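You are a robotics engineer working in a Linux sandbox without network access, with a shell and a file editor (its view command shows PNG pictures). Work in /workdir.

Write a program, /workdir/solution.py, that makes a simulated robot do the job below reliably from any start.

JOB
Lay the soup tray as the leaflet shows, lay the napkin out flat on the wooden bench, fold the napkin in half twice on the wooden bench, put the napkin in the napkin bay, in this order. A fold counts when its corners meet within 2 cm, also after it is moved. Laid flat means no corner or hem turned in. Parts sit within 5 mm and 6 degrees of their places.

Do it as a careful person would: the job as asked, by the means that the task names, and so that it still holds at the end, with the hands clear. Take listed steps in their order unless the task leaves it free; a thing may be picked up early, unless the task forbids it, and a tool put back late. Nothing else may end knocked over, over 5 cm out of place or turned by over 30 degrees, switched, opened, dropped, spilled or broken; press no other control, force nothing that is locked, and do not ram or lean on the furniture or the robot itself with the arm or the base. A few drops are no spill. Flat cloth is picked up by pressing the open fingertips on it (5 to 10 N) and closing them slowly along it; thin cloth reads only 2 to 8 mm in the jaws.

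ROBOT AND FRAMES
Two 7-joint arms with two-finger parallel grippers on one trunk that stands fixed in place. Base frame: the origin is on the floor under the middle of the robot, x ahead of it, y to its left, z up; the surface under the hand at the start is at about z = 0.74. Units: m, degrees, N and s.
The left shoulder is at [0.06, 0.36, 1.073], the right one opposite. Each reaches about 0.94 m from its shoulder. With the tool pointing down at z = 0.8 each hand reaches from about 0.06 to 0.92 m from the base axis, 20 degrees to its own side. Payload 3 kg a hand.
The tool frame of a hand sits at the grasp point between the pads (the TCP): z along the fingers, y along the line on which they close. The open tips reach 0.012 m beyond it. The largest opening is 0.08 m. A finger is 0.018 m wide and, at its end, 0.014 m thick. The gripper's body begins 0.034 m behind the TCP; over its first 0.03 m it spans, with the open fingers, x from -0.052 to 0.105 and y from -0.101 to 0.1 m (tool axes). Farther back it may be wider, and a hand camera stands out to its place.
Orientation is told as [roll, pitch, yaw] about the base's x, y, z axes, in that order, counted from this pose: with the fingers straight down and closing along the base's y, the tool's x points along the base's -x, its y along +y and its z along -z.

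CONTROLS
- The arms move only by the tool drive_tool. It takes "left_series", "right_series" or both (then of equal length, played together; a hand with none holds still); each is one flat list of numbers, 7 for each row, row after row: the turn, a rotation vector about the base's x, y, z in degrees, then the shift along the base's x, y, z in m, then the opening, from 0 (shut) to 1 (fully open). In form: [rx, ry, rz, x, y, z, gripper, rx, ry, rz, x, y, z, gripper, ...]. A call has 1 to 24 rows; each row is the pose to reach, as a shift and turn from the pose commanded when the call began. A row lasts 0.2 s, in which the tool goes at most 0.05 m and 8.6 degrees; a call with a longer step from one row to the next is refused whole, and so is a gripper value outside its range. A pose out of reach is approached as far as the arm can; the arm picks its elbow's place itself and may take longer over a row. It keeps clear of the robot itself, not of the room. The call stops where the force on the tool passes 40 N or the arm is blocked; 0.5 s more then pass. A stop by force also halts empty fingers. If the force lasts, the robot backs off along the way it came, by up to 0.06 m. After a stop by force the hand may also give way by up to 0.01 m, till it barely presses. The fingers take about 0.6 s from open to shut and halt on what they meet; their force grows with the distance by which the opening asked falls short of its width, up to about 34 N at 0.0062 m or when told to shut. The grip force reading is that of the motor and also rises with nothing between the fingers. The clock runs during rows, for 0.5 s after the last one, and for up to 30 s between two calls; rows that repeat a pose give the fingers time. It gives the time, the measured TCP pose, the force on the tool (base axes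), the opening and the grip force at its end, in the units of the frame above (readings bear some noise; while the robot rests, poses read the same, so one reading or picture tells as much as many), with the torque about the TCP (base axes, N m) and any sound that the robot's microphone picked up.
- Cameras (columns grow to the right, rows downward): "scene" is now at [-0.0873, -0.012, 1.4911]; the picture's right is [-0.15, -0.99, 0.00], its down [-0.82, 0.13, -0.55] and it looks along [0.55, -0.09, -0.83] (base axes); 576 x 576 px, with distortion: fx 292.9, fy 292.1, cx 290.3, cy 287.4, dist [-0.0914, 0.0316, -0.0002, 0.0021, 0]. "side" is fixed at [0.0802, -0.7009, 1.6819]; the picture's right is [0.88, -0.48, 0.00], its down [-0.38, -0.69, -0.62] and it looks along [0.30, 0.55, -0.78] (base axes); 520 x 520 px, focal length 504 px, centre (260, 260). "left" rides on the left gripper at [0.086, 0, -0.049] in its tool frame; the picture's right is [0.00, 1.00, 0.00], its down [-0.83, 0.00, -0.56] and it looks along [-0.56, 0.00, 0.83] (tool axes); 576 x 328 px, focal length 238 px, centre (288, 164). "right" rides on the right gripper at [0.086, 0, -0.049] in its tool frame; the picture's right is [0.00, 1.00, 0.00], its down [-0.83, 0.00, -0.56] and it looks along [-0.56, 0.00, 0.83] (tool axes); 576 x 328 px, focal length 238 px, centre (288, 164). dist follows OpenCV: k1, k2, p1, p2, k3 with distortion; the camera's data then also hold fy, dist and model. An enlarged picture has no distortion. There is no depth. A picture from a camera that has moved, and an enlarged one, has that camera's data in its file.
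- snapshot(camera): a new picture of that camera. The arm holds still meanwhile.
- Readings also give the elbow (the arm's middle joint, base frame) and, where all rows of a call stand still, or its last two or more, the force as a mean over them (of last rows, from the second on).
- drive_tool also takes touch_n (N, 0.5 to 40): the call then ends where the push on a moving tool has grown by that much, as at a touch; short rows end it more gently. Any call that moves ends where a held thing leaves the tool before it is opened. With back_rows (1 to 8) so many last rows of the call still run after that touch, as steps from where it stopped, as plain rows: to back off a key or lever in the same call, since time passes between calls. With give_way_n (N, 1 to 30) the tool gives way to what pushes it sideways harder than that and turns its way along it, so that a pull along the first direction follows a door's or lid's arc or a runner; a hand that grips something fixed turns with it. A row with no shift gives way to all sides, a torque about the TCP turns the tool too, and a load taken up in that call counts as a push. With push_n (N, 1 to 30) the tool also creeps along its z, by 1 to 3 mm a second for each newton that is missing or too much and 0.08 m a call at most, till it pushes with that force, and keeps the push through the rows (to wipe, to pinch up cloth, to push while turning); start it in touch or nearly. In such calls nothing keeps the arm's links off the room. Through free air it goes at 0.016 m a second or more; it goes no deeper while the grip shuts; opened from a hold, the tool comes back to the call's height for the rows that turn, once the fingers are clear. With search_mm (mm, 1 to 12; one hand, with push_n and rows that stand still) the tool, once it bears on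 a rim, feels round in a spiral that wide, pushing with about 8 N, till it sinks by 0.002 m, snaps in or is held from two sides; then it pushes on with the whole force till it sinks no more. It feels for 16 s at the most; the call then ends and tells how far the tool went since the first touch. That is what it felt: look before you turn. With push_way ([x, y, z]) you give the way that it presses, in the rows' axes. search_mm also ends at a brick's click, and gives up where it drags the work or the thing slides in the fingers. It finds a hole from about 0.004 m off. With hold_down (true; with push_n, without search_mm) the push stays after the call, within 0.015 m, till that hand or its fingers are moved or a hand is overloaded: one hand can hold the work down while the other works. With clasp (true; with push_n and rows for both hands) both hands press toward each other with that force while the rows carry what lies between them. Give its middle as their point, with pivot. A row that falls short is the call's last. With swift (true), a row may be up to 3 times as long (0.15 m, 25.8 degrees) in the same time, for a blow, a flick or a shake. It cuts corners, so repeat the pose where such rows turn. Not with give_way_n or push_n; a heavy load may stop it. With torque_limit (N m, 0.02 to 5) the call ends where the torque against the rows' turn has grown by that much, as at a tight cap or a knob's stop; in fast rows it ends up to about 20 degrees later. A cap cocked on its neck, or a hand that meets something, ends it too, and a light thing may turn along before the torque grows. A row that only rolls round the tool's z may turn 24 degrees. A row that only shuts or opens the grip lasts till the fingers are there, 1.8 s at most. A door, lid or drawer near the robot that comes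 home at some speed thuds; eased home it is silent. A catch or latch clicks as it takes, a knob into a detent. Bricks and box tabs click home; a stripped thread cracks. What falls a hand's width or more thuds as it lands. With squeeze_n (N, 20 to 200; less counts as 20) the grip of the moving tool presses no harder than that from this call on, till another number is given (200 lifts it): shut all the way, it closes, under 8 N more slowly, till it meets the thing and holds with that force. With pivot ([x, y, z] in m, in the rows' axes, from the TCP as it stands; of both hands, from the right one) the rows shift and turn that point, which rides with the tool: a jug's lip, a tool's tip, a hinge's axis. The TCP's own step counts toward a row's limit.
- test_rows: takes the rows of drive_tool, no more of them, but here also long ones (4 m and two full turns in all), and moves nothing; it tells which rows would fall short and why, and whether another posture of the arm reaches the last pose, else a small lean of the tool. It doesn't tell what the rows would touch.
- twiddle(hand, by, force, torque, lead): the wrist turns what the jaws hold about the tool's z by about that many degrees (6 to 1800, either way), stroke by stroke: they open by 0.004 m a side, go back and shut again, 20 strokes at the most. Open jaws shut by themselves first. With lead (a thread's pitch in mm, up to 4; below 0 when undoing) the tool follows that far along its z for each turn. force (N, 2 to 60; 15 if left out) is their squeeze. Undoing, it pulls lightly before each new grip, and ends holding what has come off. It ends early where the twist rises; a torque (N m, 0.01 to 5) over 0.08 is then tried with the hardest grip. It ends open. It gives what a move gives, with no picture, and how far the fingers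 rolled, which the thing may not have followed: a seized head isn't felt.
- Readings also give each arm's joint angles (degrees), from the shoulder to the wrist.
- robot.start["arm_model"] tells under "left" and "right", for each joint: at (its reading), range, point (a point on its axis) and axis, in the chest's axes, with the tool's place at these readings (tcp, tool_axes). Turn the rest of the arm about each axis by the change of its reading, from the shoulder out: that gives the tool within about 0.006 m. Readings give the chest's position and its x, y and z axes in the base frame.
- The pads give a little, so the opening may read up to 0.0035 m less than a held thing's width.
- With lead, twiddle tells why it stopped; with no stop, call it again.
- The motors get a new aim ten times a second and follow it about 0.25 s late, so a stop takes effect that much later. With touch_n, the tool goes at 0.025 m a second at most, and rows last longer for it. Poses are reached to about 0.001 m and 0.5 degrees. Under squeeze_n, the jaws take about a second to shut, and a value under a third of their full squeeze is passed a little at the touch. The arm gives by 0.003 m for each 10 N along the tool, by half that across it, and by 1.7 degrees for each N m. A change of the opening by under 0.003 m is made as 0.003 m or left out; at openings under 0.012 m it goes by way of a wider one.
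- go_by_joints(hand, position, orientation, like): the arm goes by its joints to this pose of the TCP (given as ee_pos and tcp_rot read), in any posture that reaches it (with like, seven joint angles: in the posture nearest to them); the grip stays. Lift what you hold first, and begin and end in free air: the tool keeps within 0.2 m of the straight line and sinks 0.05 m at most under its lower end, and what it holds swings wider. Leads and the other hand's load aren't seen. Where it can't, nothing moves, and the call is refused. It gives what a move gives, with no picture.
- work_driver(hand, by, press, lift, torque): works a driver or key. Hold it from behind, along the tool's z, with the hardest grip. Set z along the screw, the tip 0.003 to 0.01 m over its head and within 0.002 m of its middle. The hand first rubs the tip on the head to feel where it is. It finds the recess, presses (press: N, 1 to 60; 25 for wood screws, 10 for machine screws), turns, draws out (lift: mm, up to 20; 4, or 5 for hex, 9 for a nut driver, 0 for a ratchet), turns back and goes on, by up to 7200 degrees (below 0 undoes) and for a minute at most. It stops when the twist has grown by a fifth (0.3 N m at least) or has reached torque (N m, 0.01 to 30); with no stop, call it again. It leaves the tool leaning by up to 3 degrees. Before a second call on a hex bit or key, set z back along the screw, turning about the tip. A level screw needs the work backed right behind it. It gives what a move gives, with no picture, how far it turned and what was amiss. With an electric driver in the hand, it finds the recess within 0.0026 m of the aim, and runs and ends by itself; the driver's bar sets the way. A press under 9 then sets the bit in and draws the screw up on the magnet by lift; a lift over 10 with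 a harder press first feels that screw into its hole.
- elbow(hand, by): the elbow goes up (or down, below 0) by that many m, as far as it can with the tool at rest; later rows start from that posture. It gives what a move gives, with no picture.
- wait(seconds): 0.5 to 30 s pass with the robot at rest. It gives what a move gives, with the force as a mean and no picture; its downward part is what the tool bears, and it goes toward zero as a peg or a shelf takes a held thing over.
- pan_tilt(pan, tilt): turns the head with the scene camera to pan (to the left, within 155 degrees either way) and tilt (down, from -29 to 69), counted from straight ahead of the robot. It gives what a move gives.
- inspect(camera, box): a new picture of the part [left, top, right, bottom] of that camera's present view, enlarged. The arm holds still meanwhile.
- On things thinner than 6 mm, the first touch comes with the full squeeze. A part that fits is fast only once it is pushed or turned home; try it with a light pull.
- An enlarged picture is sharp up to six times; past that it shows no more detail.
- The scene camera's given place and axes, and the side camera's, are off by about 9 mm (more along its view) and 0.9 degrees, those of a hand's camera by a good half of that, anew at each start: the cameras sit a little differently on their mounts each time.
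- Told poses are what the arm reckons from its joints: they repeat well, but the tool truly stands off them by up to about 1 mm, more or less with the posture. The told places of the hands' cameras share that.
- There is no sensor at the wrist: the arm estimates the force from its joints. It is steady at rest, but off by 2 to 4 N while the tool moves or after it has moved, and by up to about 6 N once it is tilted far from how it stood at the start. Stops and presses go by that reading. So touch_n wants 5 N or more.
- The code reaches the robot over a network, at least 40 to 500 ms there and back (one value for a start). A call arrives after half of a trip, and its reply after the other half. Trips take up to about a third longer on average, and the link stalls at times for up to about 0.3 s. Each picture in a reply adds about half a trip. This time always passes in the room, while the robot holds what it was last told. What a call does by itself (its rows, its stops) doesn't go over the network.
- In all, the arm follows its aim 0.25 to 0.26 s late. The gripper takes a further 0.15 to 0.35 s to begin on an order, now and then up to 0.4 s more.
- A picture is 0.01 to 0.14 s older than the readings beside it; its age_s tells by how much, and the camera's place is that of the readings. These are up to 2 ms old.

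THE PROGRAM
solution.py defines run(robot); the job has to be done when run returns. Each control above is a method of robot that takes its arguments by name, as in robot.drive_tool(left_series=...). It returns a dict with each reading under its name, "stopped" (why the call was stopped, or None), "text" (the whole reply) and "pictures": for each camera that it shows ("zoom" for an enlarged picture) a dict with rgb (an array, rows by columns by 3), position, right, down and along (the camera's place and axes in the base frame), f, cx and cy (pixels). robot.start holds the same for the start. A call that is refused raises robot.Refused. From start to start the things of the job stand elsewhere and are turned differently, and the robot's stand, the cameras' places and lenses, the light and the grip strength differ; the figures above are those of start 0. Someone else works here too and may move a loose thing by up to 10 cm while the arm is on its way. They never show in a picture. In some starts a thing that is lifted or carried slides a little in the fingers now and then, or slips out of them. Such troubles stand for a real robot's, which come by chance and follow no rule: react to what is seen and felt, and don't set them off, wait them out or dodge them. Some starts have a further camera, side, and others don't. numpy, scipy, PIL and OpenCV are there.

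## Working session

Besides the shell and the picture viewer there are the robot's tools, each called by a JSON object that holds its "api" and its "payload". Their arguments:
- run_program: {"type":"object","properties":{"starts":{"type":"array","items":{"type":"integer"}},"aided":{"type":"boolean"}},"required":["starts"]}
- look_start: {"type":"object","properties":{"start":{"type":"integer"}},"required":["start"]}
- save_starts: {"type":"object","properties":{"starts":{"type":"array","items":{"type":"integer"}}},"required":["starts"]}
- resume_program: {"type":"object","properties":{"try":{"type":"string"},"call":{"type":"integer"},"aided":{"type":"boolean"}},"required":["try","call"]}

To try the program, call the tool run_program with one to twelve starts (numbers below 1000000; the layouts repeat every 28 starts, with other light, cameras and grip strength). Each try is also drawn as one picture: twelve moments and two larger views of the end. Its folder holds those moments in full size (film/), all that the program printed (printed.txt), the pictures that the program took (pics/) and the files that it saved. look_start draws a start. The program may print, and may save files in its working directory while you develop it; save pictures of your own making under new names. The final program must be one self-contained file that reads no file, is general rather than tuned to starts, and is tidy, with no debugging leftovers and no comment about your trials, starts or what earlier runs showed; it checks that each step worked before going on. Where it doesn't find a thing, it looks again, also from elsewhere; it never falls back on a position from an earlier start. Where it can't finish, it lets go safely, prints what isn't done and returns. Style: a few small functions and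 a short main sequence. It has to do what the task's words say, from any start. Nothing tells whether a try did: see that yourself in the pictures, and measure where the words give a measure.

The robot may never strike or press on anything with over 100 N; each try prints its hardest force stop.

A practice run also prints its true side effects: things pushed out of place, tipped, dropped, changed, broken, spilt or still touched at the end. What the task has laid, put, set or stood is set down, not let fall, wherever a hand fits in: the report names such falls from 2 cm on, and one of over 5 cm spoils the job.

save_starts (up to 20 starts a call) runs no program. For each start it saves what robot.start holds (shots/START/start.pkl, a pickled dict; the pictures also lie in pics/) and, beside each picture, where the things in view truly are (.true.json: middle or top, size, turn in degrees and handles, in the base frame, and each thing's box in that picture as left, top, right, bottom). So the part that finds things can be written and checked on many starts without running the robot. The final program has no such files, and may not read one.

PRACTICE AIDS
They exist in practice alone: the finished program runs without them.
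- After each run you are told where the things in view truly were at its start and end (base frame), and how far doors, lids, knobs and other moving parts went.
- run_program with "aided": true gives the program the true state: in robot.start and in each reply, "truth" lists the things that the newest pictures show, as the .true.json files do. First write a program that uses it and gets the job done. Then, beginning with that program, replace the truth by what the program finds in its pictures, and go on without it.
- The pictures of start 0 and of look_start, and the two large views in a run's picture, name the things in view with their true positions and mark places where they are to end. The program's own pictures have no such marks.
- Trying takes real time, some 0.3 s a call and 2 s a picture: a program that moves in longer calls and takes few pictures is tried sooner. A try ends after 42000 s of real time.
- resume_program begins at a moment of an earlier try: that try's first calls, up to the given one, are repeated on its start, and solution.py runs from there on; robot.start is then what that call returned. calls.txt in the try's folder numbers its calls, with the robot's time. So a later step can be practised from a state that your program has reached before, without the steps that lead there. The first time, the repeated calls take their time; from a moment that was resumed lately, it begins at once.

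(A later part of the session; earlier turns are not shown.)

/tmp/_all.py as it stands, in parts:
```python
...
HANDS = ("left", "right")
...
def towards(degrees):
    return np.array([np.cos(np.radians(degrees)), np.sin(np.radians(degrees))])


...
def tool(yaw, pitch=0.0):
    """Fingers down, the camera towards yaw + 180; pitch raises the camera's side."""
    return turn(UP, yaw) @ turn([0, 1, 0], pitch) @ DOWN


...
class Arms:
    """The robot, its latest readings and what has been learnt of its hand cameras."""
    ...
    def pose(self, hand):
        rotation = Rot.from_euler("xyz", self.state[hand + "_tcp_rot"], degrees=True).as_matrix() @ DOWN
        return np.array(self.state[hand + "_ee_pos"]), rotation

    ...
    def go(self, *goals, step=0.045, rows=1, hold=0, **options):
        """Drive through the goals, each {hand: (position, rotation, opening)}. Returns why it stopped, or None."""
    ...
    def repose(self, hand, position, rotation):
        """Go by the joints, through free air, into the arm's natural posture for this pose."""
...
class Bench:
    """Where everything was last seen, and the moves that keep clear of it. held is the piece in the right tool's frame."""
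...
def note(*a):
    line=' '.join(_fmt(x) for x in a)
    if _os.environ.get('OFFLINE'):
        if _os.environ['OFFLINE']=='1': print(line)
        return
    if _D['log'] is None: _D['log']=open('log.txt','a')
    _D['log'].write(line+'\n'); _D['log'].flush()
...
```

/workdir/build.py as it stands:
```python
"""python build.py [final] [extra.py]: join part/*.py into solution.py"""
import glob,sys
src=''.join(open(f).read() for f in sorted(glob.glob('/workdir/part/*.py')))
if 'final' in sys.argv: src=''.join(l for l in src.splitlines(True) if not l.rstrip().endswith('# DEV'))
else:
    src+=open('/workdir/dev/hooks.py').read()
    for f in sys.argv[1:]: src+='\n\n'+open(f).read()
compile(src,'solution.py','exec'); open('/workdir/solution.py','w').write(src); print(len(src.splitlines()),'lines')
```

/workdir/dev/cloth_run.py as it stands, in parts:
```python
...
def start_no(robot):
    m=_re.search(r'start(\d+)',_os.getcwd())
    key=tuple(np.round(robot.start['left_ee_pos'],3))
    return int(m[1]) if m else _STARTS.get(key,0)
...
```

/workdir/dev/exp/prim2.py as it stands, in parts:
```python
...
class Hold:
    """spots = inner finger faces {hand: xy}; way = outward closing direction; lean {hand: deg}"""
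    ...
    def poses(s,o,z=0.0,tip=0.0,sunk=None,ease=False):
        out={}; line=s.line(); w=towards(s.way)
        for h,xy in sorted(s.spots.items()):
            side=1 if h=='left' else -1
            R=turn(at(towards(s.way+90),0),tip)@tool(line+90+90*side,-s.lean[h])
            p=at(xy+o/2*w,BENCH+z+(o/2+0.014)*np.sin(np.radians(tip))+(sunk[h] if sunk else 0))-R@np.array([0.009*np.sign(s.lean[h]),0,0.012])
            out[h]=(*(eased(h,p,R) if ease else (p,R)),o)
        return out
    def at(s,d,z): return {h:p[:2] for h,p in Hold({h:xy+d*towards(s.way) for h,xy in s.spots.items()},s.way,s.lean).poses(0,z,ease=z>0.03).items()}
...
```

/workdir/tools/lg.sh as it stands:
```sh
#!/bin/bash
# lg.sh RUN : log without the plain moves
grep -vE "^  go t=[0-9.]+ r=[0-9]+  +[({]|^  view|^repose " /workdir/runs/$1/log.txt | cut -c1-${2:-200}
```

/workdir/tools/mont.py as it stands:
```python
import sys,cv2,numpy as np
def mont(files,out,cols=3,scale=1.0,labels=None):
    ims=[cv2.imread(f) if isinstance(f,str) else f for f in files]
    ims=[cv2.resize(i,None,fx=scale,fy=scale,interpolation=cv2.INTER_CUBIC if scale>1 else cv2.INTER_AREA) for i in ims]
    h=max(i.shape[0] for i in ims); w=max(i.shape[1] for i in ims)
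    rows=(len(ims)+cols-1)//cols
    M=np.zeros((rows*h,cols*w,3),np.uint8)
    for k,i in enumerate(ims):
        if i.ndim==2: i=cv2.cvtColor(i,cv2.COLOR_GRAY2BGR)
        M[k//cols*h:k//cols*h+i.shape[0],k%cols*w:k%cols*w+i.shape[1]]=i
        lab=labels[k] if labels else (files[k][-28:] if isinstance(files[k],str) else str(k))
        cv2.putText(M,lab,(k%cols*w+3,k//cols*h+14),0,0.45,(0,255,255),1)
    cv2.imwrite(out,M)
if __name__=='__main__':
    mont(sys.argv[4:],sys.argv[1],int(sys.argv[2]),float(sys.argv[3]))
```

{"api": "resume_program", "payload": {"try": "050_start6", "call": 95, "aided": true}}

```text
start 6: the program ran to its end; ended at 221 s after 52 calls; force stops 0; side effects: none; picture: runs/053_start6/film.png
truly, at the start (base frame, m): soup tray middle [0.454, -0.077, 0.751], turned -97.0 degrees; straw bowl stand middle [0.269, -0.413, 0.762], turned -96.0 degrees; clay soup bowl middle [0.304, -0.546, 0.781], turned -171.0 degrees; soup bowl lid middle [0.432, -0.456, 0.771], turned -88.0 degrees; sauce dish middle [0.563, -0.413, 0.767], turned -88.0 degrees; sauce dish middle [0.541, -0.547, 0.767], turned -50.0 degrees; sauce dish middle [0.429, -0.552, 0.767], turned -81.0 degrees; cork coaster middle [0.42, -0.352, 0.757], turned -88.0 degrees; red clay tumbler middle [0.504, -0.349, 0.786], turned -88.0 degrees; salt shaker middle [0.664, -0.412, 0.769], turned 148.0 degrees; napkin middle [0.834, 0.411, 0.758], its own corners [[0.805, 0.379, 0.741], [0.777, 0.456, 0.78], [0.783, 0.482, 0.741], [0.909, 0.354, 0.741]], 26% lying open; wooden bench top [0.63, -0.1, 0.74], turned -90.0 degrees; napkin bay top [0.414, -0.01, 0.746], turned -97.0 degrees; tray leaflet middle [0.785, -0.052, 0.873], turned -101.0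 degrees; table ware board middle [0.429, -0.438, 0.745], turned -88.0 degrees
truly, at the end (base frame, m): soup tray middle [0.454, -0.077, 0.751], turned -97.0 degrees; straw bowl stand middle [0.269, -0.413, 0.762], turned -96.0 degrees; clay soup bowl middle [0.304, -0.546, 0.781], turned -171.0 degrees; soup bowl lid middle [0.432, -0.456, 0.771], turned -88.0 degrees; sauce dish middle [0.563, -0.413, 0.767], turned -88.0 degrees; sauce dish middle [0.541, -0.547, 0.767], turned -50.0 degrees; sauce dish middle [0.429, -0.552, 0.767], turned -81.0 degrees; cork coaster middle [0.42, -0.352, 0.757], turned -88.0 degrees; red clay tumbler middle [0.504, -0.349, 0.786], turned -88.0 degrees; salt shaker middle [0.664, -0.412, 0.769], turned 148.0 degrees; napkin middle [0.535, 0.262, 0.746], its own corners [[0.407, 0.167, 0.741], [0.404, 0.176, 0.741], [0.639, 0.211, 0.741], [0.629, 0.224, 0.741]], 40% lying open; wooden bench top [0.63, -0.1, 0.74], turned -90.0 degrees; napkin bay top [0.414, -0.01, 0.746], turned -97.0 degrees; tray leaflet middle [0.785, -0.052, 0.873], turned -101.0 degrees; table ware board middle [0.429, -0.438, 0.745], turned -88.0 degrees
```

```bash
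cd /workdir; tools/lg.sh 053_start6 200; python tools/mont.py view/a.png 4 0.75 $(ls runs/053_start6/s*_l.png) $(ls runs/053_start6/s*_r.png)
```

```text
 sheet v1 share 0.479 whole 1 [0.5288 0.2516] NAP open 0.47 top 0.763 d [4, 296, 13, 302, 300, 298] K [[380, 168, 741], [384, 170, 741], [680, 181, 741], [681, 194, 742]]
C [0.3747 0.1681 0.6837 0.1806 0.6722 0.3385 0.395 0.3041]
spacing 0.1247
sunk (0.1 0.3)
  pressed (0.0796 0.0794) NAP open 0.47 top 0.764 d [4, 296, 12, 301, 300, 297] K [[380, 168, 741], [384, 170, 741], [680, 182, 741], [680, 194, 742]]
  shoved (0.0411 0.042) NAP open 0.43 top 0.766 d [4, 270, 10, 272, 272, 269] K [[383, 173, 741], [385, 177, 741], [655, 181, 741], [654, 191, 744]]
  nipped (0.0033 0.0081) NAP open 0.38 top 0.772 d [9, 242, 13, 241, 241, 241] K [[398, 168, 741], [397, 177, 741], [639, 183, 741], [637, 195, 744]]
  hang (0.0033 0.0033) NAP open 0.37 top 0.815 d [9, 236, 10, 236, 235, 237] K [[402, 168, 741], [400, 177, 741], [635, 197, 741], [635, 206, 746]]
  half (0.0033 0.0033) NAP open 0.34 top 0.838 d [9, 231, 10, 231, 229, 232] K [[405, 169, 741], [402, 178, 741], [631, 204, 754], [631, 213, 759]]
  go t=205.2 r=156 stopped in row 4 (left hand): the arm was blocked (forearm on the other arm); the commanded pose is now the measured one {'push_n': 12} (l [0.5754 0.3053 0.7937] [0.1 -15.1 -86.3] e
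sunk (39.8 1.1)
  down (0.0031 0.0033) NAP open 0.34 top 0.801 d [9, 231, 10, 232, 231, 233] K [[407, 167, 741], [405, 176, 741], [635, 201, 740], [635, 210, 745]]
  go t=206.6 r=167 stopped in row 2 (right hand): the arm was blocked; the commanded pose is now the measured one {'push_n': 12} (l [0.566 0.3047 0.7931] [0.3 -15.1 -86.2] err 211 [1.7 -2.3 -2.3] 0.00
  opened (0.0037 0.004) NAP open 0.34 top 0.800 d [9, 227, 10, 227, 225, 228] K [[407, 167, 741], [404, 176, 741], [630, 200, 740], [630, 209, 745]]
  go t=207.8 r=177 stopped in row 2 (right hand): the arm was blocked; the commanded pose is now the measured one  (l [0.5574 0.3054 0.7929] [0.4 -15.1 -86.1] err 202.7 [-2.1 0.7 0] 0.044 0.1) (r [0.6
  released (0.044 0.0565) NAP open 0.35 top 0.794 d [9, 238, 17, 230, 236, 230] K [[407, 167, 741], [404, 176, 741], [639, 212, 741], [629, 226, 740]]
 sheet v2 share 0.413 whole 0 [0.5302 0.2643] NAP open 0.40 top 0.772 d [9, 238, 16, 229, 236, 230] K [[407, 167, 741], [404, 176, 741], [639, 211, 741], [629, 224, 741]]
 sheet v3 share 0.407 whole 1 [0.5292 0.2636] NAP open 0.40 top 0.772 d [9, 238, 16, 229, 236, 230] K [[407, 167, 741], [404, 176, 741], [639, 211, 741], [629, 224, 741]]
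```

```bash
cd /workdir && sed -n '6,28p' runs/053_start6/log.txt | grep -v NAP | cut -c1-300; python tools/mont.py view/a.png 3 0.9 $(ls runs/053_start6/s0[123]*_l.png) $(ls runs/053_start6/s0[123]*_r.png)
```

```text
  go t=177.7 r=7   (l [0.6441 0.3664 0.9164] [-1 -15.1 -87.9] err 0.9 [-1.5 -0.9 -1] 0.0801 0.2)
repose left [0.6441 0.3658 0.917] (-18.1 19.2 14.9 118 14.1 45.9 -101.8)
  go t=181.9 r=13   (r [0.6529 0.1534 0.9165] [1.1 -10.7 92] err 0.4 [-2 -2.6 0.1] 0.0794 0)
repose right [0.6526 0.1534 0.9162] (31.3 51 12.2 66.6 0 57.2 -53.6)
  go t=185.3 r=19   (l [0.6459 0.3156 0.767] [-0.9 -14.9 -87.3] err 0.3 [-0.4 1 -0.4] 0.0801 0.1) (r [0.6502 0.203 0.7658] [1 -11.2 92.2] err 0.8 [-2 -2.3 -0.7] 0.0794 0)
  go t=186.9 r=26  {'push_n': 6} (l [0.6456 0.3126 0.7553] [-0.9 -14.9 -87.3] err 12.1 [-1.1 0.5 0.6] 0.0801 0.1) (r [0.6504 0.2056 0.7546] [1 -10.9 92.3] err 11.5 [-0.7 -0.9 1.6] 0.0792 0)
  go t=187.9 r=30  {'push_n': 15} (l [0.6457 0.3124 0.7549] [-0.8 -14.7 -87.2] err 0.5 [-4.4 2.6 13.6] 0.0796 0) (r [0.6505 0.2059 0.7547] [1 -10.9 92.2] err 0.3 [-2.6 -2.5 13] 0.0794 0.5)
sunk (0.1 0.3)
  go t=191.4 r=49  {'push_n': 15} (l [0.6306 0.3133 0.7547] [-1.2 -15.2 -87.6] err 15.6 [1.9 0.4 17.2] 0.0411 0) (r [0.6349 0.2041 0.7543] [1.6 -10.9 91.7] err 15.5 [-0.4 -2.7 16] 0.042 0)
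  go t=193.7 r=63   (l [0.6239 0.3134 0.7553] [-1.2 -14.9 -87.4] err 15.9 [0.9 0.5 10.4] 0.0163 0) (r [0.6329 0.2059 0.7549] [1.6 -11.2 92.2] err 19.2 [-6.7 -2.8 17.6] 0.0147 1.7)
  go t=195.3 r=74   (l [0.6239 0.3133 0.7554] [-1.5 -15.1 -87.3] err 0.9 [0.2 1.6 6] 0.0033 22.9) (r [0.6335 0.206 0.7551] [1.4 -11.1 92.1] err 1 [-4 -0.6 14.3] 0.0081 6.3)
  go t=196.7 r=83   (l [0.6227 0.3127 0.7554] [-1.4 -15.1 -87.4] err 2.4 [-0.8 1.5 3.5] 0.0033 23.1) (r [0.6334 0.206 0.7551] [1.4 -11.1 92.1] err 2 [-3.2 -0.1 12.8] 0.0081 5.9)
  go t=197.9 r=96   (l [0.6134 0.3141 0.7719] [-1 -15 -87.4] err 268.3 [0.2 -2.2 -2.1] 0.0033 23) (r [0.6333 0.206 0.7551] [1.5 -11.1 92.1] err 289.6 [-2.8 0.4 11.1] 0.0079 6.1)
  go t=199.2 r=106   (l [0.617 0.3148 0.8073] [-0.5 -15.2 -87.2] err 211.3 [-1.3 -0.6 -1.7] 0.0033 22.6) (r [0.634 0.2055 0.7556] [1.8 -10.9 92.1] err 262.1 [-2.6 0.1 -1.5] 0.0033 23.6)
  go t=200.1 r=114   (l [0.6106 0.314 0.827] [-0.6 -15.2 -87.2] err 221.8 [0.7 -2.3 -3.6] 0.0033 23.2) (r [0.6335 0.2085 0.766] [1.7 -11 92.2] err 242.1 [-2.1 2 0.5] 0.0033 22.8)
  go t=200.9 r=120   (l [0.5871 0.311 0.8308] [-0.5 -15.1 -86.6] err 133.2 [4.1 -7.5 -6.8] 0.0033 22.7) (r [0.6306 0.2117 0.7687] [2.1 -11.2 92.6] err 172.8 [-5.6 7.1 4] 0.0033 23)
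  go t=202.0 r=131   (l [0.5722 0.3092 0.8274] [-0.4 -15.1 -86.6] err 254.3 [8.6 -8.2 -9.1] 0.0035 23) (r [0.6281 0.214 0.7689] [2.2 -11.2 92.7] err 292.4 [-8.9 7.4 4.4] 0.0035 22.8)
  go t=203.6 r=144  {'push_n': 6} (l [0.5714 0.3059 0.8072] [-0.4 -15.2 -86.6] err 20.5 [2.3 -1 -1.2] 0.0033 22.8) (r [0.6294 0.2114 0.7589] [2.2 -10.9 92.4] err 10.4 [-5.2 1.5 0.3] 0.0033 23.6)
```

View /workdir/view/a.png

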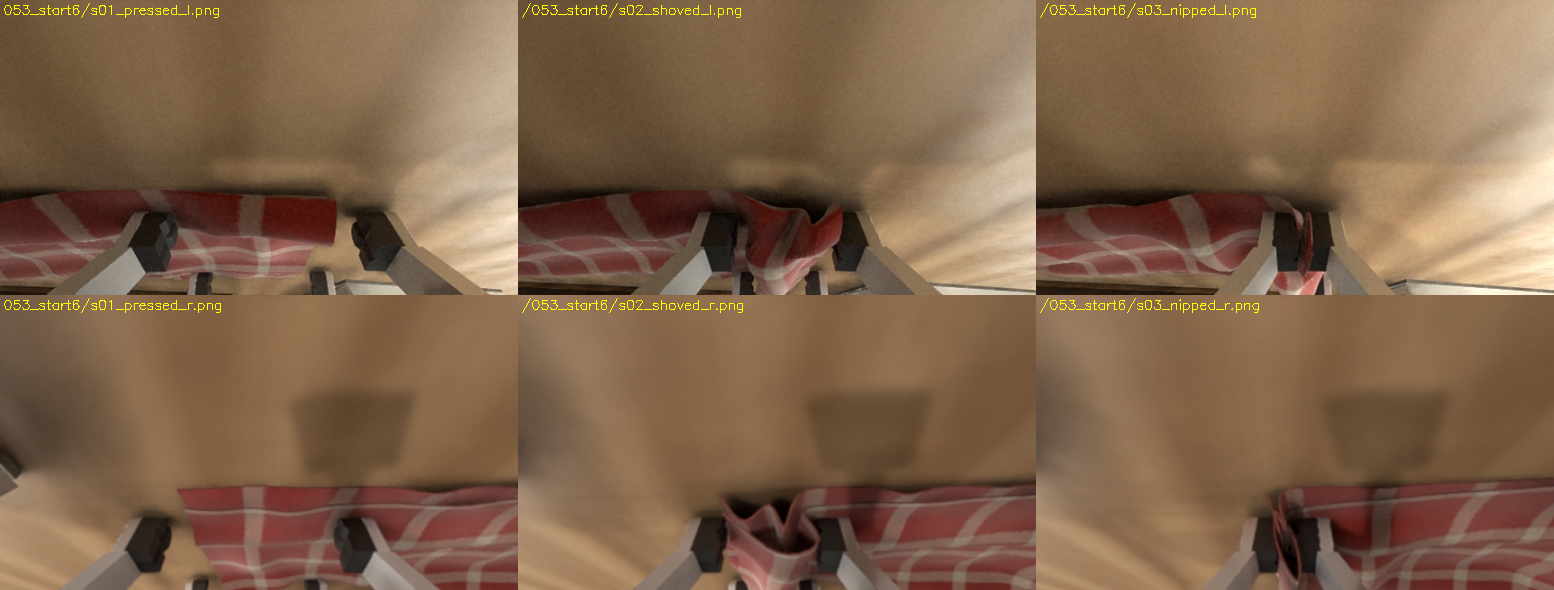

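```bash
cd /workdir
grep -E "napkin" runs/035_start6/log.txt | cut -c1-170; ls runs/035_start6; cat > dev/exp/e54.py <<'E'
def rows_to(arms,seq):
    out={}
    for h in HANDS:
        p0,R0=arms.pose(h)
        out[h+'_series']=[float(v) for poses in seq for v in (*Rot.from_matrix(poses[h][1]@R0.T).as_rotvec(degrees=True),*(poses[h][0]-p0),0.5)]
    return out
def pairhold(mid,line,lean,half=0.06):
    return Hold({'left':mid+half*towards(line),'right':mid-half*towards(line)},line+90,dict(zip(HANDS,lean)))
def run(robot):
    bench=Bench(Arms(robot)); arms=bench.arms; res=[]; first=True
    s=start_no(robot); y=(0.0,0.2,0.28,0.36)[s%4]
    for line in (-10,10,30,50,70,90,110,130)[s//4%2::2]:
      for x in (0.36,0.42,0.48,0.54,0.60):
        mid=np.array([x,y]); H=pairhold(mid,line,(15,15),0.12).at(0,0.22)
        arms.go({'right':(np.array([0.40,-0.2,1.05]),tool(line))})
        ok=arms.repose('left',*H['left']) and arms.repose('right',*H['right'])
        if not ok: note('R',x,y,line,'norepose'); continue
        out=[]
        for lean in ((20,0),(20,5),(20,10),(15,15),(10,20),(5,20),(0,20),(20,20)):
            h=pairhold(mid,line,lean)
            r=robot.test_rows(**rows_to(arms,[pairhold(mid,line,lean,0.09).at(0,0.12),h.at(0,0.04),h.at(0,0.005),h.at(0,0.1),h.at(0,0.28)]))
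            if first: note({k:v for k,v in r.items() if k!='pictures'}); first=False
            out.append(r['text'])
        res.append((x,y,line,out)); _pickle.dump(res,open('res.pkl','wb'))
E
python build.py dev/exp/prim2.py dev/cloth_run.py dev/exp/e54.py
```

```text
   napkin [[0.42, 0.304, 0.741], [0.435, 0.316, 0.741], [0.432, 0.299, 0.741], [0.427, 0.289, 0.741]] 0.28 0.76
   napkin [[0.42, 0.302, 0.741], [0.436, 0.316, 0.741], [0.432, 0.297, 0.741], [0.427, 0.287, 0.741]] 0.24 0.773
   napkin [[0.452, 0.309, 0.769], [0.439, 0.314, 0.789], [0.457, 0.313, 0.752], [0.454, 0.304, 0.769]] 0.08 0.915
   napkin [[0.408, 0.355, 0.743], [0.425, 0.363, 0.741], [0.41, 0.352, 0.741], [0.411, 0.346, 0.742]] 0.23 0.778
   napkin [[0.418, 0.357, 0.743], [0.434, 0.366, 0.741], [0.419, 0.354, 0.741], [0.421, 0.348, 0.742]] 0.24 0.779
calls.txt
film
film.png
log.txt
pics
printed.txt
solution.py
v01_l.png
v02_hang.png
v03_scene.png
v04_o.png
1744 lines
```

{"api": "run_program", "payload": {"starts": [0,1,2,3,4,5,6,7]}}

```text
start 0: the program ran to its end; ended at 104 s after 212 calls; force stops 0; side effects: none; picture: runs/054_start0/film.png
truly, at the start (base frame, m): soup tray middle [0.437, -0.112, 0.751], turned 179.0 degrees; straw bowl stand middle [0.308, -0.379, 0.762], turned -90.0 degrees; clay soup bowl middle [0.313, -0.507, 0.781], turned -90.0 degrees; soup bowl lid middle [0.423, -0.463, 0.771], turned -90.0 degrees; sauce dish middle [0.555, -0.424, 0.767], turned -90.0 degrees; sauce dish middle [0.556, -0.514, 0.767], turned -90.0 degrees; sauce dish middle [0.459, -0.584, 0.762], turned 88.0 degrees; cork coaster middle [0.414, -0.359, 0.757], turned -90.0 degrees; red clay tumbler middle [0.498, -0.358, 0.786], turned -90.0 degrees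; salt shaker middle [0.662, -0.369, 0.769], turned -43.0 degrees; napkin middle [0.795, 0.342, 0.754], its own corners [[0.754, 0.314, 0.741], [0.715, 0.382, 0.741], [0.784, 0.447, 0.75], [0.878, 0.253, 0.741]], 35% lying open; wooden bench top [0.63, -0.1, 0.74], turned -90.0 degrees; napkin bay top [0.499, -0.066, 0.746], turned 179.0 degrees; tray leaflet middle [0.782, -0.052, 0.873], turned -92.0 degrees; table ware board middle [0.42, -0.445, 0.745], turned -90.0 degrees
truly, at the end (base frame, m): soup tray middle [0.437, -0.112, 0.751], turned 179.0 degrees; straw bowl stand middle [0.308, -0.379, 0.762], turned -90.0 degrees; clay soup bowl middle [0.313, -0.507, 0.781], turned -90.0 degrees; soup bowl lid middle [0.423, -0.463, 0.771], turned -90.0 degrees; sauce dish middle [0.555, -0.424, 0.767], turned -90.0 degrees; sauce dish middle [0.556, -0.514, 0.767], turned -90.0 degrees; sauce dish middle [0.459, -0.584, 0.762], turned 88.0 degrees; cork coaster middle [0.414, -0.359, 0.757], turned -90.0 degrees; red clay tumbler middle [0.498, -0.358, 0.786], turned -90.0 degrees; salt shaker middle [0.662, -0.369, 0.769], turned -43.0 degrees; napkin middle [0.795, 0.342, 0.754], its own corners [[0.754, 0.314, 0.741], [0.715, 0.382, 0.741], [0.784, 0.447, 0.75], [0.878, 0.253, 0.741]], 35% lying open; wooden bench top [0.63, -0.1, 0.74], turned -90.0 degrees; napkin bay top [0.499, -0.066, 0.746], turned 179.0 degrees; tray leaflet middle [0.782, -0.052, 0.873], turned -92.0 degrees

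start 1: the program ran to its end; ended at 159 s after 196 calls; force stops 1, the hardest at 40 N; side effects: none; picture: runs/054_start1/film.png
truly, at the start (base frame, m): soup tray middle [0.436, -0.153, 0.751], turned -178.0 degrees; straw bowl stand middle [0.281, -0.448, 0.762], turned -131.0 degrees; clay soup bowl middle [0.294, -0.688, 0.777], turned -140.0 degrees; soup bowl lid middle [0.443, -0.563, 0.771], turned -90.0 degrees; sauce dish middle [0.644, -0.555, 0.757], turned 13.0 degrees; sauce dish middle [0.577, -0.662, 0.767], turned 66.0 degrees; sauce dish middle [0.498, -0.635, 0.767], turned -90.0 degrees; cork coaster middle [0.43, -0.409, 0.754], turned 9.0 degrees; red clay tumbler middle [0.518, -0.459, 0.786], turned -90.0 degrees; salt shaker middle [0.656, -0.468, 0.769], turned -126.0 degrees; napkin middle [0.785, 0.268, 0.756], its own corners [[0.752, 0.24, 0.741], [0.739, 0.266, 0.772], [0.724, 0.328, 0.741], [0.876, 0.213, 0.741]], 28% lying open; wooden bench top [0.63, -0.2, 0.74], turned -90.0 degrees; napkin bay top [0.497, -0.105, 0.746], turned -178.0 degrees; tray leaflet middle [0.78, -0.171, 0.873], turned -90.0 degrees; table ware board middle [0.44, -0.545, 0.745], turned -90.0 degrees
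truly, at the end (base frame, m): soup tray middle [0.436, -0.153, 0.751], turned -178.0 degrees; straw bowl stand middle [0.281, -0.448, 0.762], turned -131.0 degrees; clay soup bowl middle [0.294, -0.688, 0.777], turned -140.0 degrees; soup bowl lid middle [0.443, -0.563, 0.771], turned -90.0 degrees; sauce dish middle [0.644, -0.555, 0.757], turned 13.0 degrees; sauce dish middle [0.577, -0.662, 0.767], turned 66.0 degrees; sauce dish middle [0.498, -0.635, 0.767], turned -90.0 degrees; cork coaster middle [0.43, -0.409, 0.754], turned 9.0 degrees; red clay tumbler middle [0.518, -0.459, 0.786], turned -90.0 degrees; salt shaker middle [0.656, -0.468, 0.769], turned -126.0 degrees; napkin middle [0.785, 0.268, 0.756], its own corners [[0.752, 0.24, 0.741], [0.739, 0.266, 0.772], [0.724, 0.328, 0.741], [0.876, 0.213, 0.741]], 28% lying open; wooden bench top [0.63, -0.2, 0.74], turned -90.0 degrees; napkin bay top [0.497, -0.105, 0.746], turned -178.0 degrees; tray leaflet middle [0.78, -0.171, 0.873], turned -90.0 degrees

start 2: the program ran to its end; ended at 131 s after 188 calls; force stops 0; side effects: none; picture: runs/054_start2/film.png
truly, at the start (base frame, m): soup tray middle [0.454, -0.131, 0.751], turned -90.0 degrees; straw bowl stand middle [0.386, -0.369, 0.762], turned -91.0 degrees; clay soup bowl middle [0.362, -0.5, 0.781], turned 9.0 degrees; soup bowl lid middle [0.499, -0.456, 0.771], turned -91.0 degrees; sauce dish middle [0.632, -0.421, 0.767], turned -91.0 degrees; sauce dish middle [0.598, -0.49, 0.767], turned 99.0 degrees; sauce dish middle [0.475, -0.571, 0.763], turned -171.0 degrees; cork coaster middle [0.493, -0.351, 0.757], turned -91.0 degrees; red clay tumbler middle [0.577, -0.353, 0.786], turned -91.0 degrees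; salt shaker middle [0.714, -0.437, 0.769], turned 73.0 degrees; napkin middle [0.806, 0.385, 0.757], its own corners [[0.781, 0.355, 0.741], [0.749, 0.398, 0.771], [0.765, 0.471, 0.751], [0.897, 0.318, 0.741]], 29% lying open; wooden bench top [0.68, -0.1, 0.74], turned -90.0 degrees; napkin bay top [0.407, -0.069, 0.746], turned -90.0 degrees; tray leaflet middle [0.765, 0.02, 0.873], turned -96.0 degrees; table ware board middle [0.497, -0.438, 0.745], turned -91.0 degrees
truly, at the end (base frame, m): soup tray middle [0.454, -0.131, 0.751], turned -90.0 degrees; straw bowl stand middle [0.386, -0.369, 0.762], turned -91.0 degrees; clay soup bowl middle [0.362, -0.5, 0.781], turned 9.0 degrees; soup bowl lid middle [0.499, -0.456, 0.771], turned -91.0 degrees; sauce dish middle [0.632, -0.421, 0.767], turned -91.0 degrees; sauce dish middle [0.598, -0.49, 0.767], turned 99.0 degrees; sauce dish middle [0.475, -0.571, 0.763], turned -171.0 degrees; cork coaster middle [0.493, -0.351, 0.757], turned -91.0 degrees; red clay tumbler middle [0.577, -0.353, 0.786], turned -91.0 degrees; salt shaker middle [0.714, -0.437, 0.769], turned 73.0 degrees; napkin middle [0.806, 0.385, 0.757], its own corners [[0.781, 0.355, 0.741], [0.749, 0.398, 0.771], [0.765, 0.471, 0.751], [0.897, 0.318, 0.741]], 29% lying open; wooden bench top [0.68, -0.1, 0.74], turned -90.0 degrees; napkin bay top [0.407, -0.069, 0.746], turned -90.0 degrees; tray leaflet middle [0.765, 0.02, 0.873], turned -96.0 degrees

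start 3: the program ran to its end; ended at 148 s after 188 calls; force stops 0; side effects: none; picture: runs/054_start3/film.png
truly, at the start (base frame, m): soup tray middle [0.492, -0.069, 0.751], turned -87.0 degrees; straw bowl stand middle [0.356, -0.434, 0.762], turned 20.0 degrees; clay soup bowl middle [0.339, -0.6, 0.781], turned -91.0 degrees; soup bowl lid middle [0.493, -0.513, 0.771], turned -90.0 degrees; sauce dish middle [0.715, -0.531, 0.757], turned -73.0 degrees; sauce dish middle [0.625, -0.565, 0.767], turned -90.0 degrees; sauce dish middle [0.548, -0.585, 0.767], turned -90.0 degrees; cork coaster middle [0.484, -0.409, 0.757], turned -90.0 degrees; red clay tumbler middle [0.7, -0.407, 0.776], turned 179.0 degrees; salt shaker middle [0.556, -0.427, 0.779], turned 12.0 degrees; napkin middle [0.81, 0.344, 0.754], its own corners [[0.778, 0.307, 0.741], [0.721, 0.362, 0.741], [0.821, 0.453, 0.741], [0.91, 0.265, 0.741]], 38% lying open; wooden bench top [0.68, -0.15, 0.74], turned -90.0 degrees; napkin bay top [0.442, -0.009, 0.746], turned -87.0 degrees; table ware board middle [0.49, -0.495, 0.745], turned -90.0 degrees; tray leaflet middle [0.817, -0.114, 0.873], turned -82.0 degrees
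truly, at the end (base frame, m): soup tray middle [0.492, -0.069, 0.751], turned -87.0 degrees; straw bowl stand middle [0.356, -0.434, 0.762], turned 20.0 degrees; clay soup bowl middle [0.339, -0.6, 0.781], turned -91.0 degrees; soup bowl lid middle [0.493, -0.513, 0.771], turned -90.0 degrees; sauce dish middle [0.715, -0.531, 0.757], turned -73.0 degrees; sauce dish middle [0.625, -0.565, 0.767], turned -90.0 degrees; sauce dish middle [0.548, -0.585, 0.767], turned -90.0 degrees; cork coaster middle [0.484, -0.409, 0.757], turned -90.0 degrees; red clay tumbler middle [0.7, -0.407, 0.776], turned 179.0 degrees; salt shaker middle [0.556, -0.427, 0.779], turned 12.0 degrees; napkin middle [0.81, 0.344, 0.754], its own corners [[0.778, 0.307, 0.741], [0.721, 0.362, 0.741], [0.821, 0.453, 0.741], [0.91, 0.265, 0.741]], 38% lying open; wooden bench top [0.68, -0.15, 0.74], turned -90.0 degrees; napkin bay top [0.442, -0.009, 0.746], turned -87.0 degrees; tray leaflet middle [0.817, -0.114, 0.873], turned -82.0 degrees

start 4: the program ran to its end; ended at 136 s after 220 calls; force stops 0; side effects: none; picture: runs/054_start4/film.png
truly, at the start (base frame, m): soup tray middle [0.407, -0.07, 0.751], turned -90.0 degrees; straw bowl stand middle [0.328, -0.379, 0.762], turned -90.0 degrees; clay soup bowl middle [0.306, -0.55, 0.781], turned -68.0 degrees; soup bowl lid middle [0.443, -0.463, 0.771], turned -90.0 degrees; sauce dish middle [0.556, -0.407, 0.767], turned 140.0 degrees; sauce dish middle [0.575, -0.515, 0.767], turned -90.0 degrees; sauce dish middle [0.447, -0.589, 0.757], turned -46.0 degrees; cork coaster middle [0.434, -0.359, 0.757], turned -90.0 degrees; red clay tumbler middle [0.669, -0.376, 0.776], turned 114.0 degrees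; salt shaker middle [0.671, -0.511, 0.769], turned -133.0 degrees; napkin middle [0.813, 0.383, 0.757], its own corners [[0.787, 0.36, 0.741], [0.762, 0.388, 0.758], [0.759, 0.452, 0.742], [0.905, 0.324, 0.741]], 28% lying open; wooden bench top [0.63, -0.1, 0.74], turned -90.0 degrees; napkin bay top [0.361, -0.008, 0.746], turned -90.0 degrees; tray leaflet middle [0.731, -0.099, 0.873], turned -91.0 degrees; table ware board middle [0.44, -0.445, 0.745], turned -90.0 degrees
truly, at the end (base frame, m): soup tray middle [0.407, -0.07, 0.751], turned -90.0 degrees; straw bowl stand middle [0.328, -0.379, 0.762], turned -90.0 degrees; clay soup bowl middle [0.306, -0.55, 0.781], turned -68.0 degrees; soup bowl lid middle [0.443, -0.463, 0.771], turned -90.0 degrees; sauce dish middle [0.556, -0.407, 0.767], turned 140.0 degrees; sauce dish middle [0.575, -0.515, 0.767], turned -90.0 degrees; sauce dish middle [0.447, -0.589, 0.757], turned -46.0 degrees; cork coaster middle [0.434, -0.359, 0.757], turned -90.0 degrees; red clay tumbler middle [0.669, -0.376, 0.776], turned 114.0 degrees; salt shaker middle [0.671, -0.511, 0.769], turned -133.0 degrees; napkin middle [0.813, 0.383, 0.757], its own corners [[0.787, 0.36, 0.741], [0.762, 0.388, 0.758], [0.759, 0.452, 0.742], [0.905, 0.324, 0.741]], 28% lying open; wooden bench top [0.63, -0.1, 0.74], turned -90.0 degrees; napkin bay top [0.361, -0.008, 0.746], turned -90.0 degrees; tray leaflet middle [0.753, -0.09, 0.873], turned -96.0 degrees

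start 5: the program ran to its end; ended at 216 s after 220 calls; force stops 0; side effects: none; picture: runs/054_start5/film.png
truly, at the start (base frame, m): soup tray middle [0.422, -0.096, 0.751], turned -95.0 degrees; straw bowl stand middle [0.294, -0.4, 0.762], turned 126.0 degrees; clay soup bowl middle [0.288, -0.564, 0.781], turned -72.0 degrees; soup bowl lid middle [0.443, -0.463, 0.771], turned -90.0 degrees; sauce dish middle [0.658, -0.497, 0.757], turned -161.0 degrees; sauce dish middle [0.572, -0.581, 0.762], turned 173.0 degrees; sauce dish middle [0.392, -0.589, 0.763], turned 172.0 degrees; cork coaster middle [0.459, -0.348, 0.757], turned 71.0 degrees; red clay tumbler middle [0.584, -0.498, 0.786], turned -1.0 degrees; salt shaker middle [0.671, -0.373, 0.769], turned 136.0 degrees; napkin middle [0.798, 0.344, 0.754], its own corners [[0.763, 0.317, 0.741], [0.714, 0.378, 0.742], [0.771, 0.426, 0.744], [0.888, 0.259, 0.741]], 34% lying open; wooden bench top [0.63, -0.1, 0.74], turned -90.0 degrees; napkin bay top [0.381, -0.03, 0.746], turned -95.0 degrees; tray leaflet middle [0.706, -0.007, 0.873], turned -91.0 degrees; table ware board middle [0.44, -0.445, 0.745], turned -90.0 degrees
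truly, at the end (base frame, m): soup tray middle [0.422, -0.096, 0.751], turned -95.0 degrees; straw bowl stand middle [0.294, -0.4, 0.762], turned 126.0 degrees; clay soup bowl middle [0.288, -0.564, 0.781], turned -72.0 degrees; soup bowl lid middle [0.443, -0.463, 0.771], turned -90.0 degrees; sauce dish middle [0.658, -0.497, 0.757], turned -161.0 degrees; sauce dish middle [0.572, -0.581, 0.762], turned 173.0 degrees; sauce dish middle [0.392, -0.589, 0.763], turned 172.0 degrees; cork coaster middle [0.459, -0.348, 0.757], turned 71.0 degrees; red clay tumbler middle [0.584, -0.498, 0.786], turned -1.0 degrees; salt shaker middle [0.671, -0.373, 0.769], turned 136.0 degrees; napkin middle [0.798, 0.344, 0.754], its own corners [[0.763, 0.317, 0.741], [0.714, 0.378, 0.742], [0.771, 0.426, 0.744], [0.888, 0.259, 0.741]], 34% lying open; wooden bench top [0.63, -0.1, 0.74], turned -90.0 degrees; napkin bay top [0.381, -0.03, 0.746], turned -95.0 degrees; tray leaflet middle [0.706, -0.007, 0.873], turned -91.0 degrees

start 6: the program ran to its end; ended at 152 s after 220 calls; force stops 0; side effects: none; picture: runs/054_start6/film.png
truly, at the start (base frame, m): soup tray middle [0.454, -0.077, 0.751], turned -97.0 degrees; straw bowl stand middle [0.269, -0.413, 0.762], turned -96.0 degrees; clay soup bowl middle [0.304, -0.546, 0.781], turned -171.0 degrees; soup bowl lid middle [0.432, -0.456, 0.771], turned -88.0 degrees; sauce dish middle [0.563, -0.413, 0.767], turned -88.0 degrees; sauce dish middle [0.541, -0.547, 0.767], turned -50.0 degrees; sauce dish middle [0.429, -0.552, 0.767], turned -81.0 degrees; cork coaster middle [0.42, -0.352, 0.757], turned -88.0 degrees; red clay tumbler middle [0.504, -0.349, 0.786], turned -88.0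 degrees; salt shaker middle [0.664, -0.412, 0.769], turned 148.0 degrees; napkin middle [0.834, 0.411, 0.758], its own corners [[0.805, 0.379, 0.741], [0.777, 0.456, 0.78], [0.783, 0.482, 0.741], [0.909, 0.354, 0.741]], 26% lying open; wooden bench top [0.63, -0.1, 0.74], turned -90.0 degrees; napkin bay top [0.414, -0.01, 0.746], turned -97.0 degrees; tray leaflet middle [0.785, -0.052, 0.873], turned -101.0 degrees; table ware board middle [0.429, -0.438, 0.745], turned -88.0 degrees
truly, at the end (base frame, m): soup tray middle [0.454, -0.077, 0.751], turned -97.0 degrees; straw bowl stand middle [0.269, -0.413, 0.762], turned -96.0 degrees; clay soup bowl middle [0.304, -0.546, 0.781], turned -171.0 degrees; soup bowl lid middle [0.432, -0.456, 0.771], turned -88.0 degrees; sauce dish middle [0.563, -0.413, 0.767], turned -88.0 degrees; sauce dish middle [0.541, -0.547, 0.767], turned -50.0 degrees; sauce dish middle [0.429, -0.552, 0.767], turned -81.0 degrees; cork coaster middle [0.42, -0.352, 0.757], turned -88.0 degrees; red clay tumbler middle [0.504, -0.349, 0.786], turned -88.0 degrees; salt shaker middle [0.664, -0.412, 0.769], turned 148.0 degrees; napkin middle [0.834, 0.411, 0.758], its own corners [[0.805, 0.379, 0.741], [0.777, 0.456, 0.78], [0.783, 0.482, 0.741], [0.909, 0.354, 0.741]], 26% lying open; wooden bench top [0.63, -0.1, 0.74], turned -90.0 degrees; napkin bay top [0.414, -0.01, 0.746], turned -97.0 degrees; tray leaflet middle [0.785, -0.052, 0.873], turned -101.0 degrees

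start 7: the program ran to its end; ended at 218 s after 204 calls; force stops 0; side effects: none; picture: runs/054_start7/film.png
truly, at the start (base frame, m): soup tray middle [0.43, -0.229, 0.751], turned 174.0 degrees; straw bowl stand middle [0.281, -0.474, 0.762], turned -120.0 degrees; clay soup bowl middle [0.307, -0.649, 0.781], turned 22.0 degrees; soup bowl lid middle [0.443, -0.563, 0.771], turned -90.0 degrees; sauce dish middle [0.636, -0.483, 0.757], turned 121.0 degrees; sauce dish middle [0.575, -0.615, 0.767], turned -90.0 degrees; sauce dish middle [0.498, -0.635, 0.767], turned -90.0 degrees; cork coaster middle [0.407, -0.458, 0.757], turned 45.0 degrees; red clay tumbler middle [0.518, -0.459, 0.786], turned -90.0 degrees; salt shaker middle [0.671, -0.554, 0.769], turned 79.0 degrees; napkin middle [0.759, 0.253, 0.754], its own corners [[0.721, 0.243, 0.741], [0.693, 0.318, 0.745], [0.721, 0.322, 0.746], [0.822, 0.145, 0.741]], 29% lying open; wooden bench top [0.63, -0.2, 0.74], turned -90.0 degrees; napkin bay top [0.497, -0.188, 0.746], turned 174.0 degrees; table ware board middle [0.44, -0.545, 0.745], turned -90.0 degrees; tray leaflet middle [0.753, -0.102, 0.873], turned -92.0 degrees
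truly, at the end (base frame, m): soup tray middle [0.43, -0.229, 0.751], turned 174.0 degrees; straw bowl stand middle [0.281, -0.474, 0.762], turned -120.0 degrees; clay soup bowl middle [0.307, -0.649, 0.781], turned 22.0 degrees; soup bowl lid middle [0.443, -0.563, 0.771], turned -90.0 degrees; sauce dish middle [0.636, -0.483, 0.757], turned 121.0 degrees; sauce dish middle [0.575, -0.615, 0.767], turned -90.0 degrees; sauce dish middle [0.498, -0.635, 0.767], turned -90.0 degrees; cork coaster middle [0.407, -0.458, 0.757], turned 45.0 degrees; red clay tumbler middle [0.518, -0.459, 0.786], turned -90.0 degrees; salt shaker middle [0.671, -0.554, 0.769], turned 79.0 degrees; napkin middle [0.759, 0.253, 0.754], its own corners [[0.721, 0.243, 0.741], [0.693, 0.318, 0.745], [0.721, 0.322, 0.746], [0.822, 0.145, 0.741]], 29% lying open; wooden bench top [0.63, -0.2, 0.74], turned -90.0 degrees; napkin bay top [0.497, -0.188, 0.746], turned 174.0 degrees; tray leaflet middle [0.753, -0.102, 0.873], turned -92.0 degrees
```

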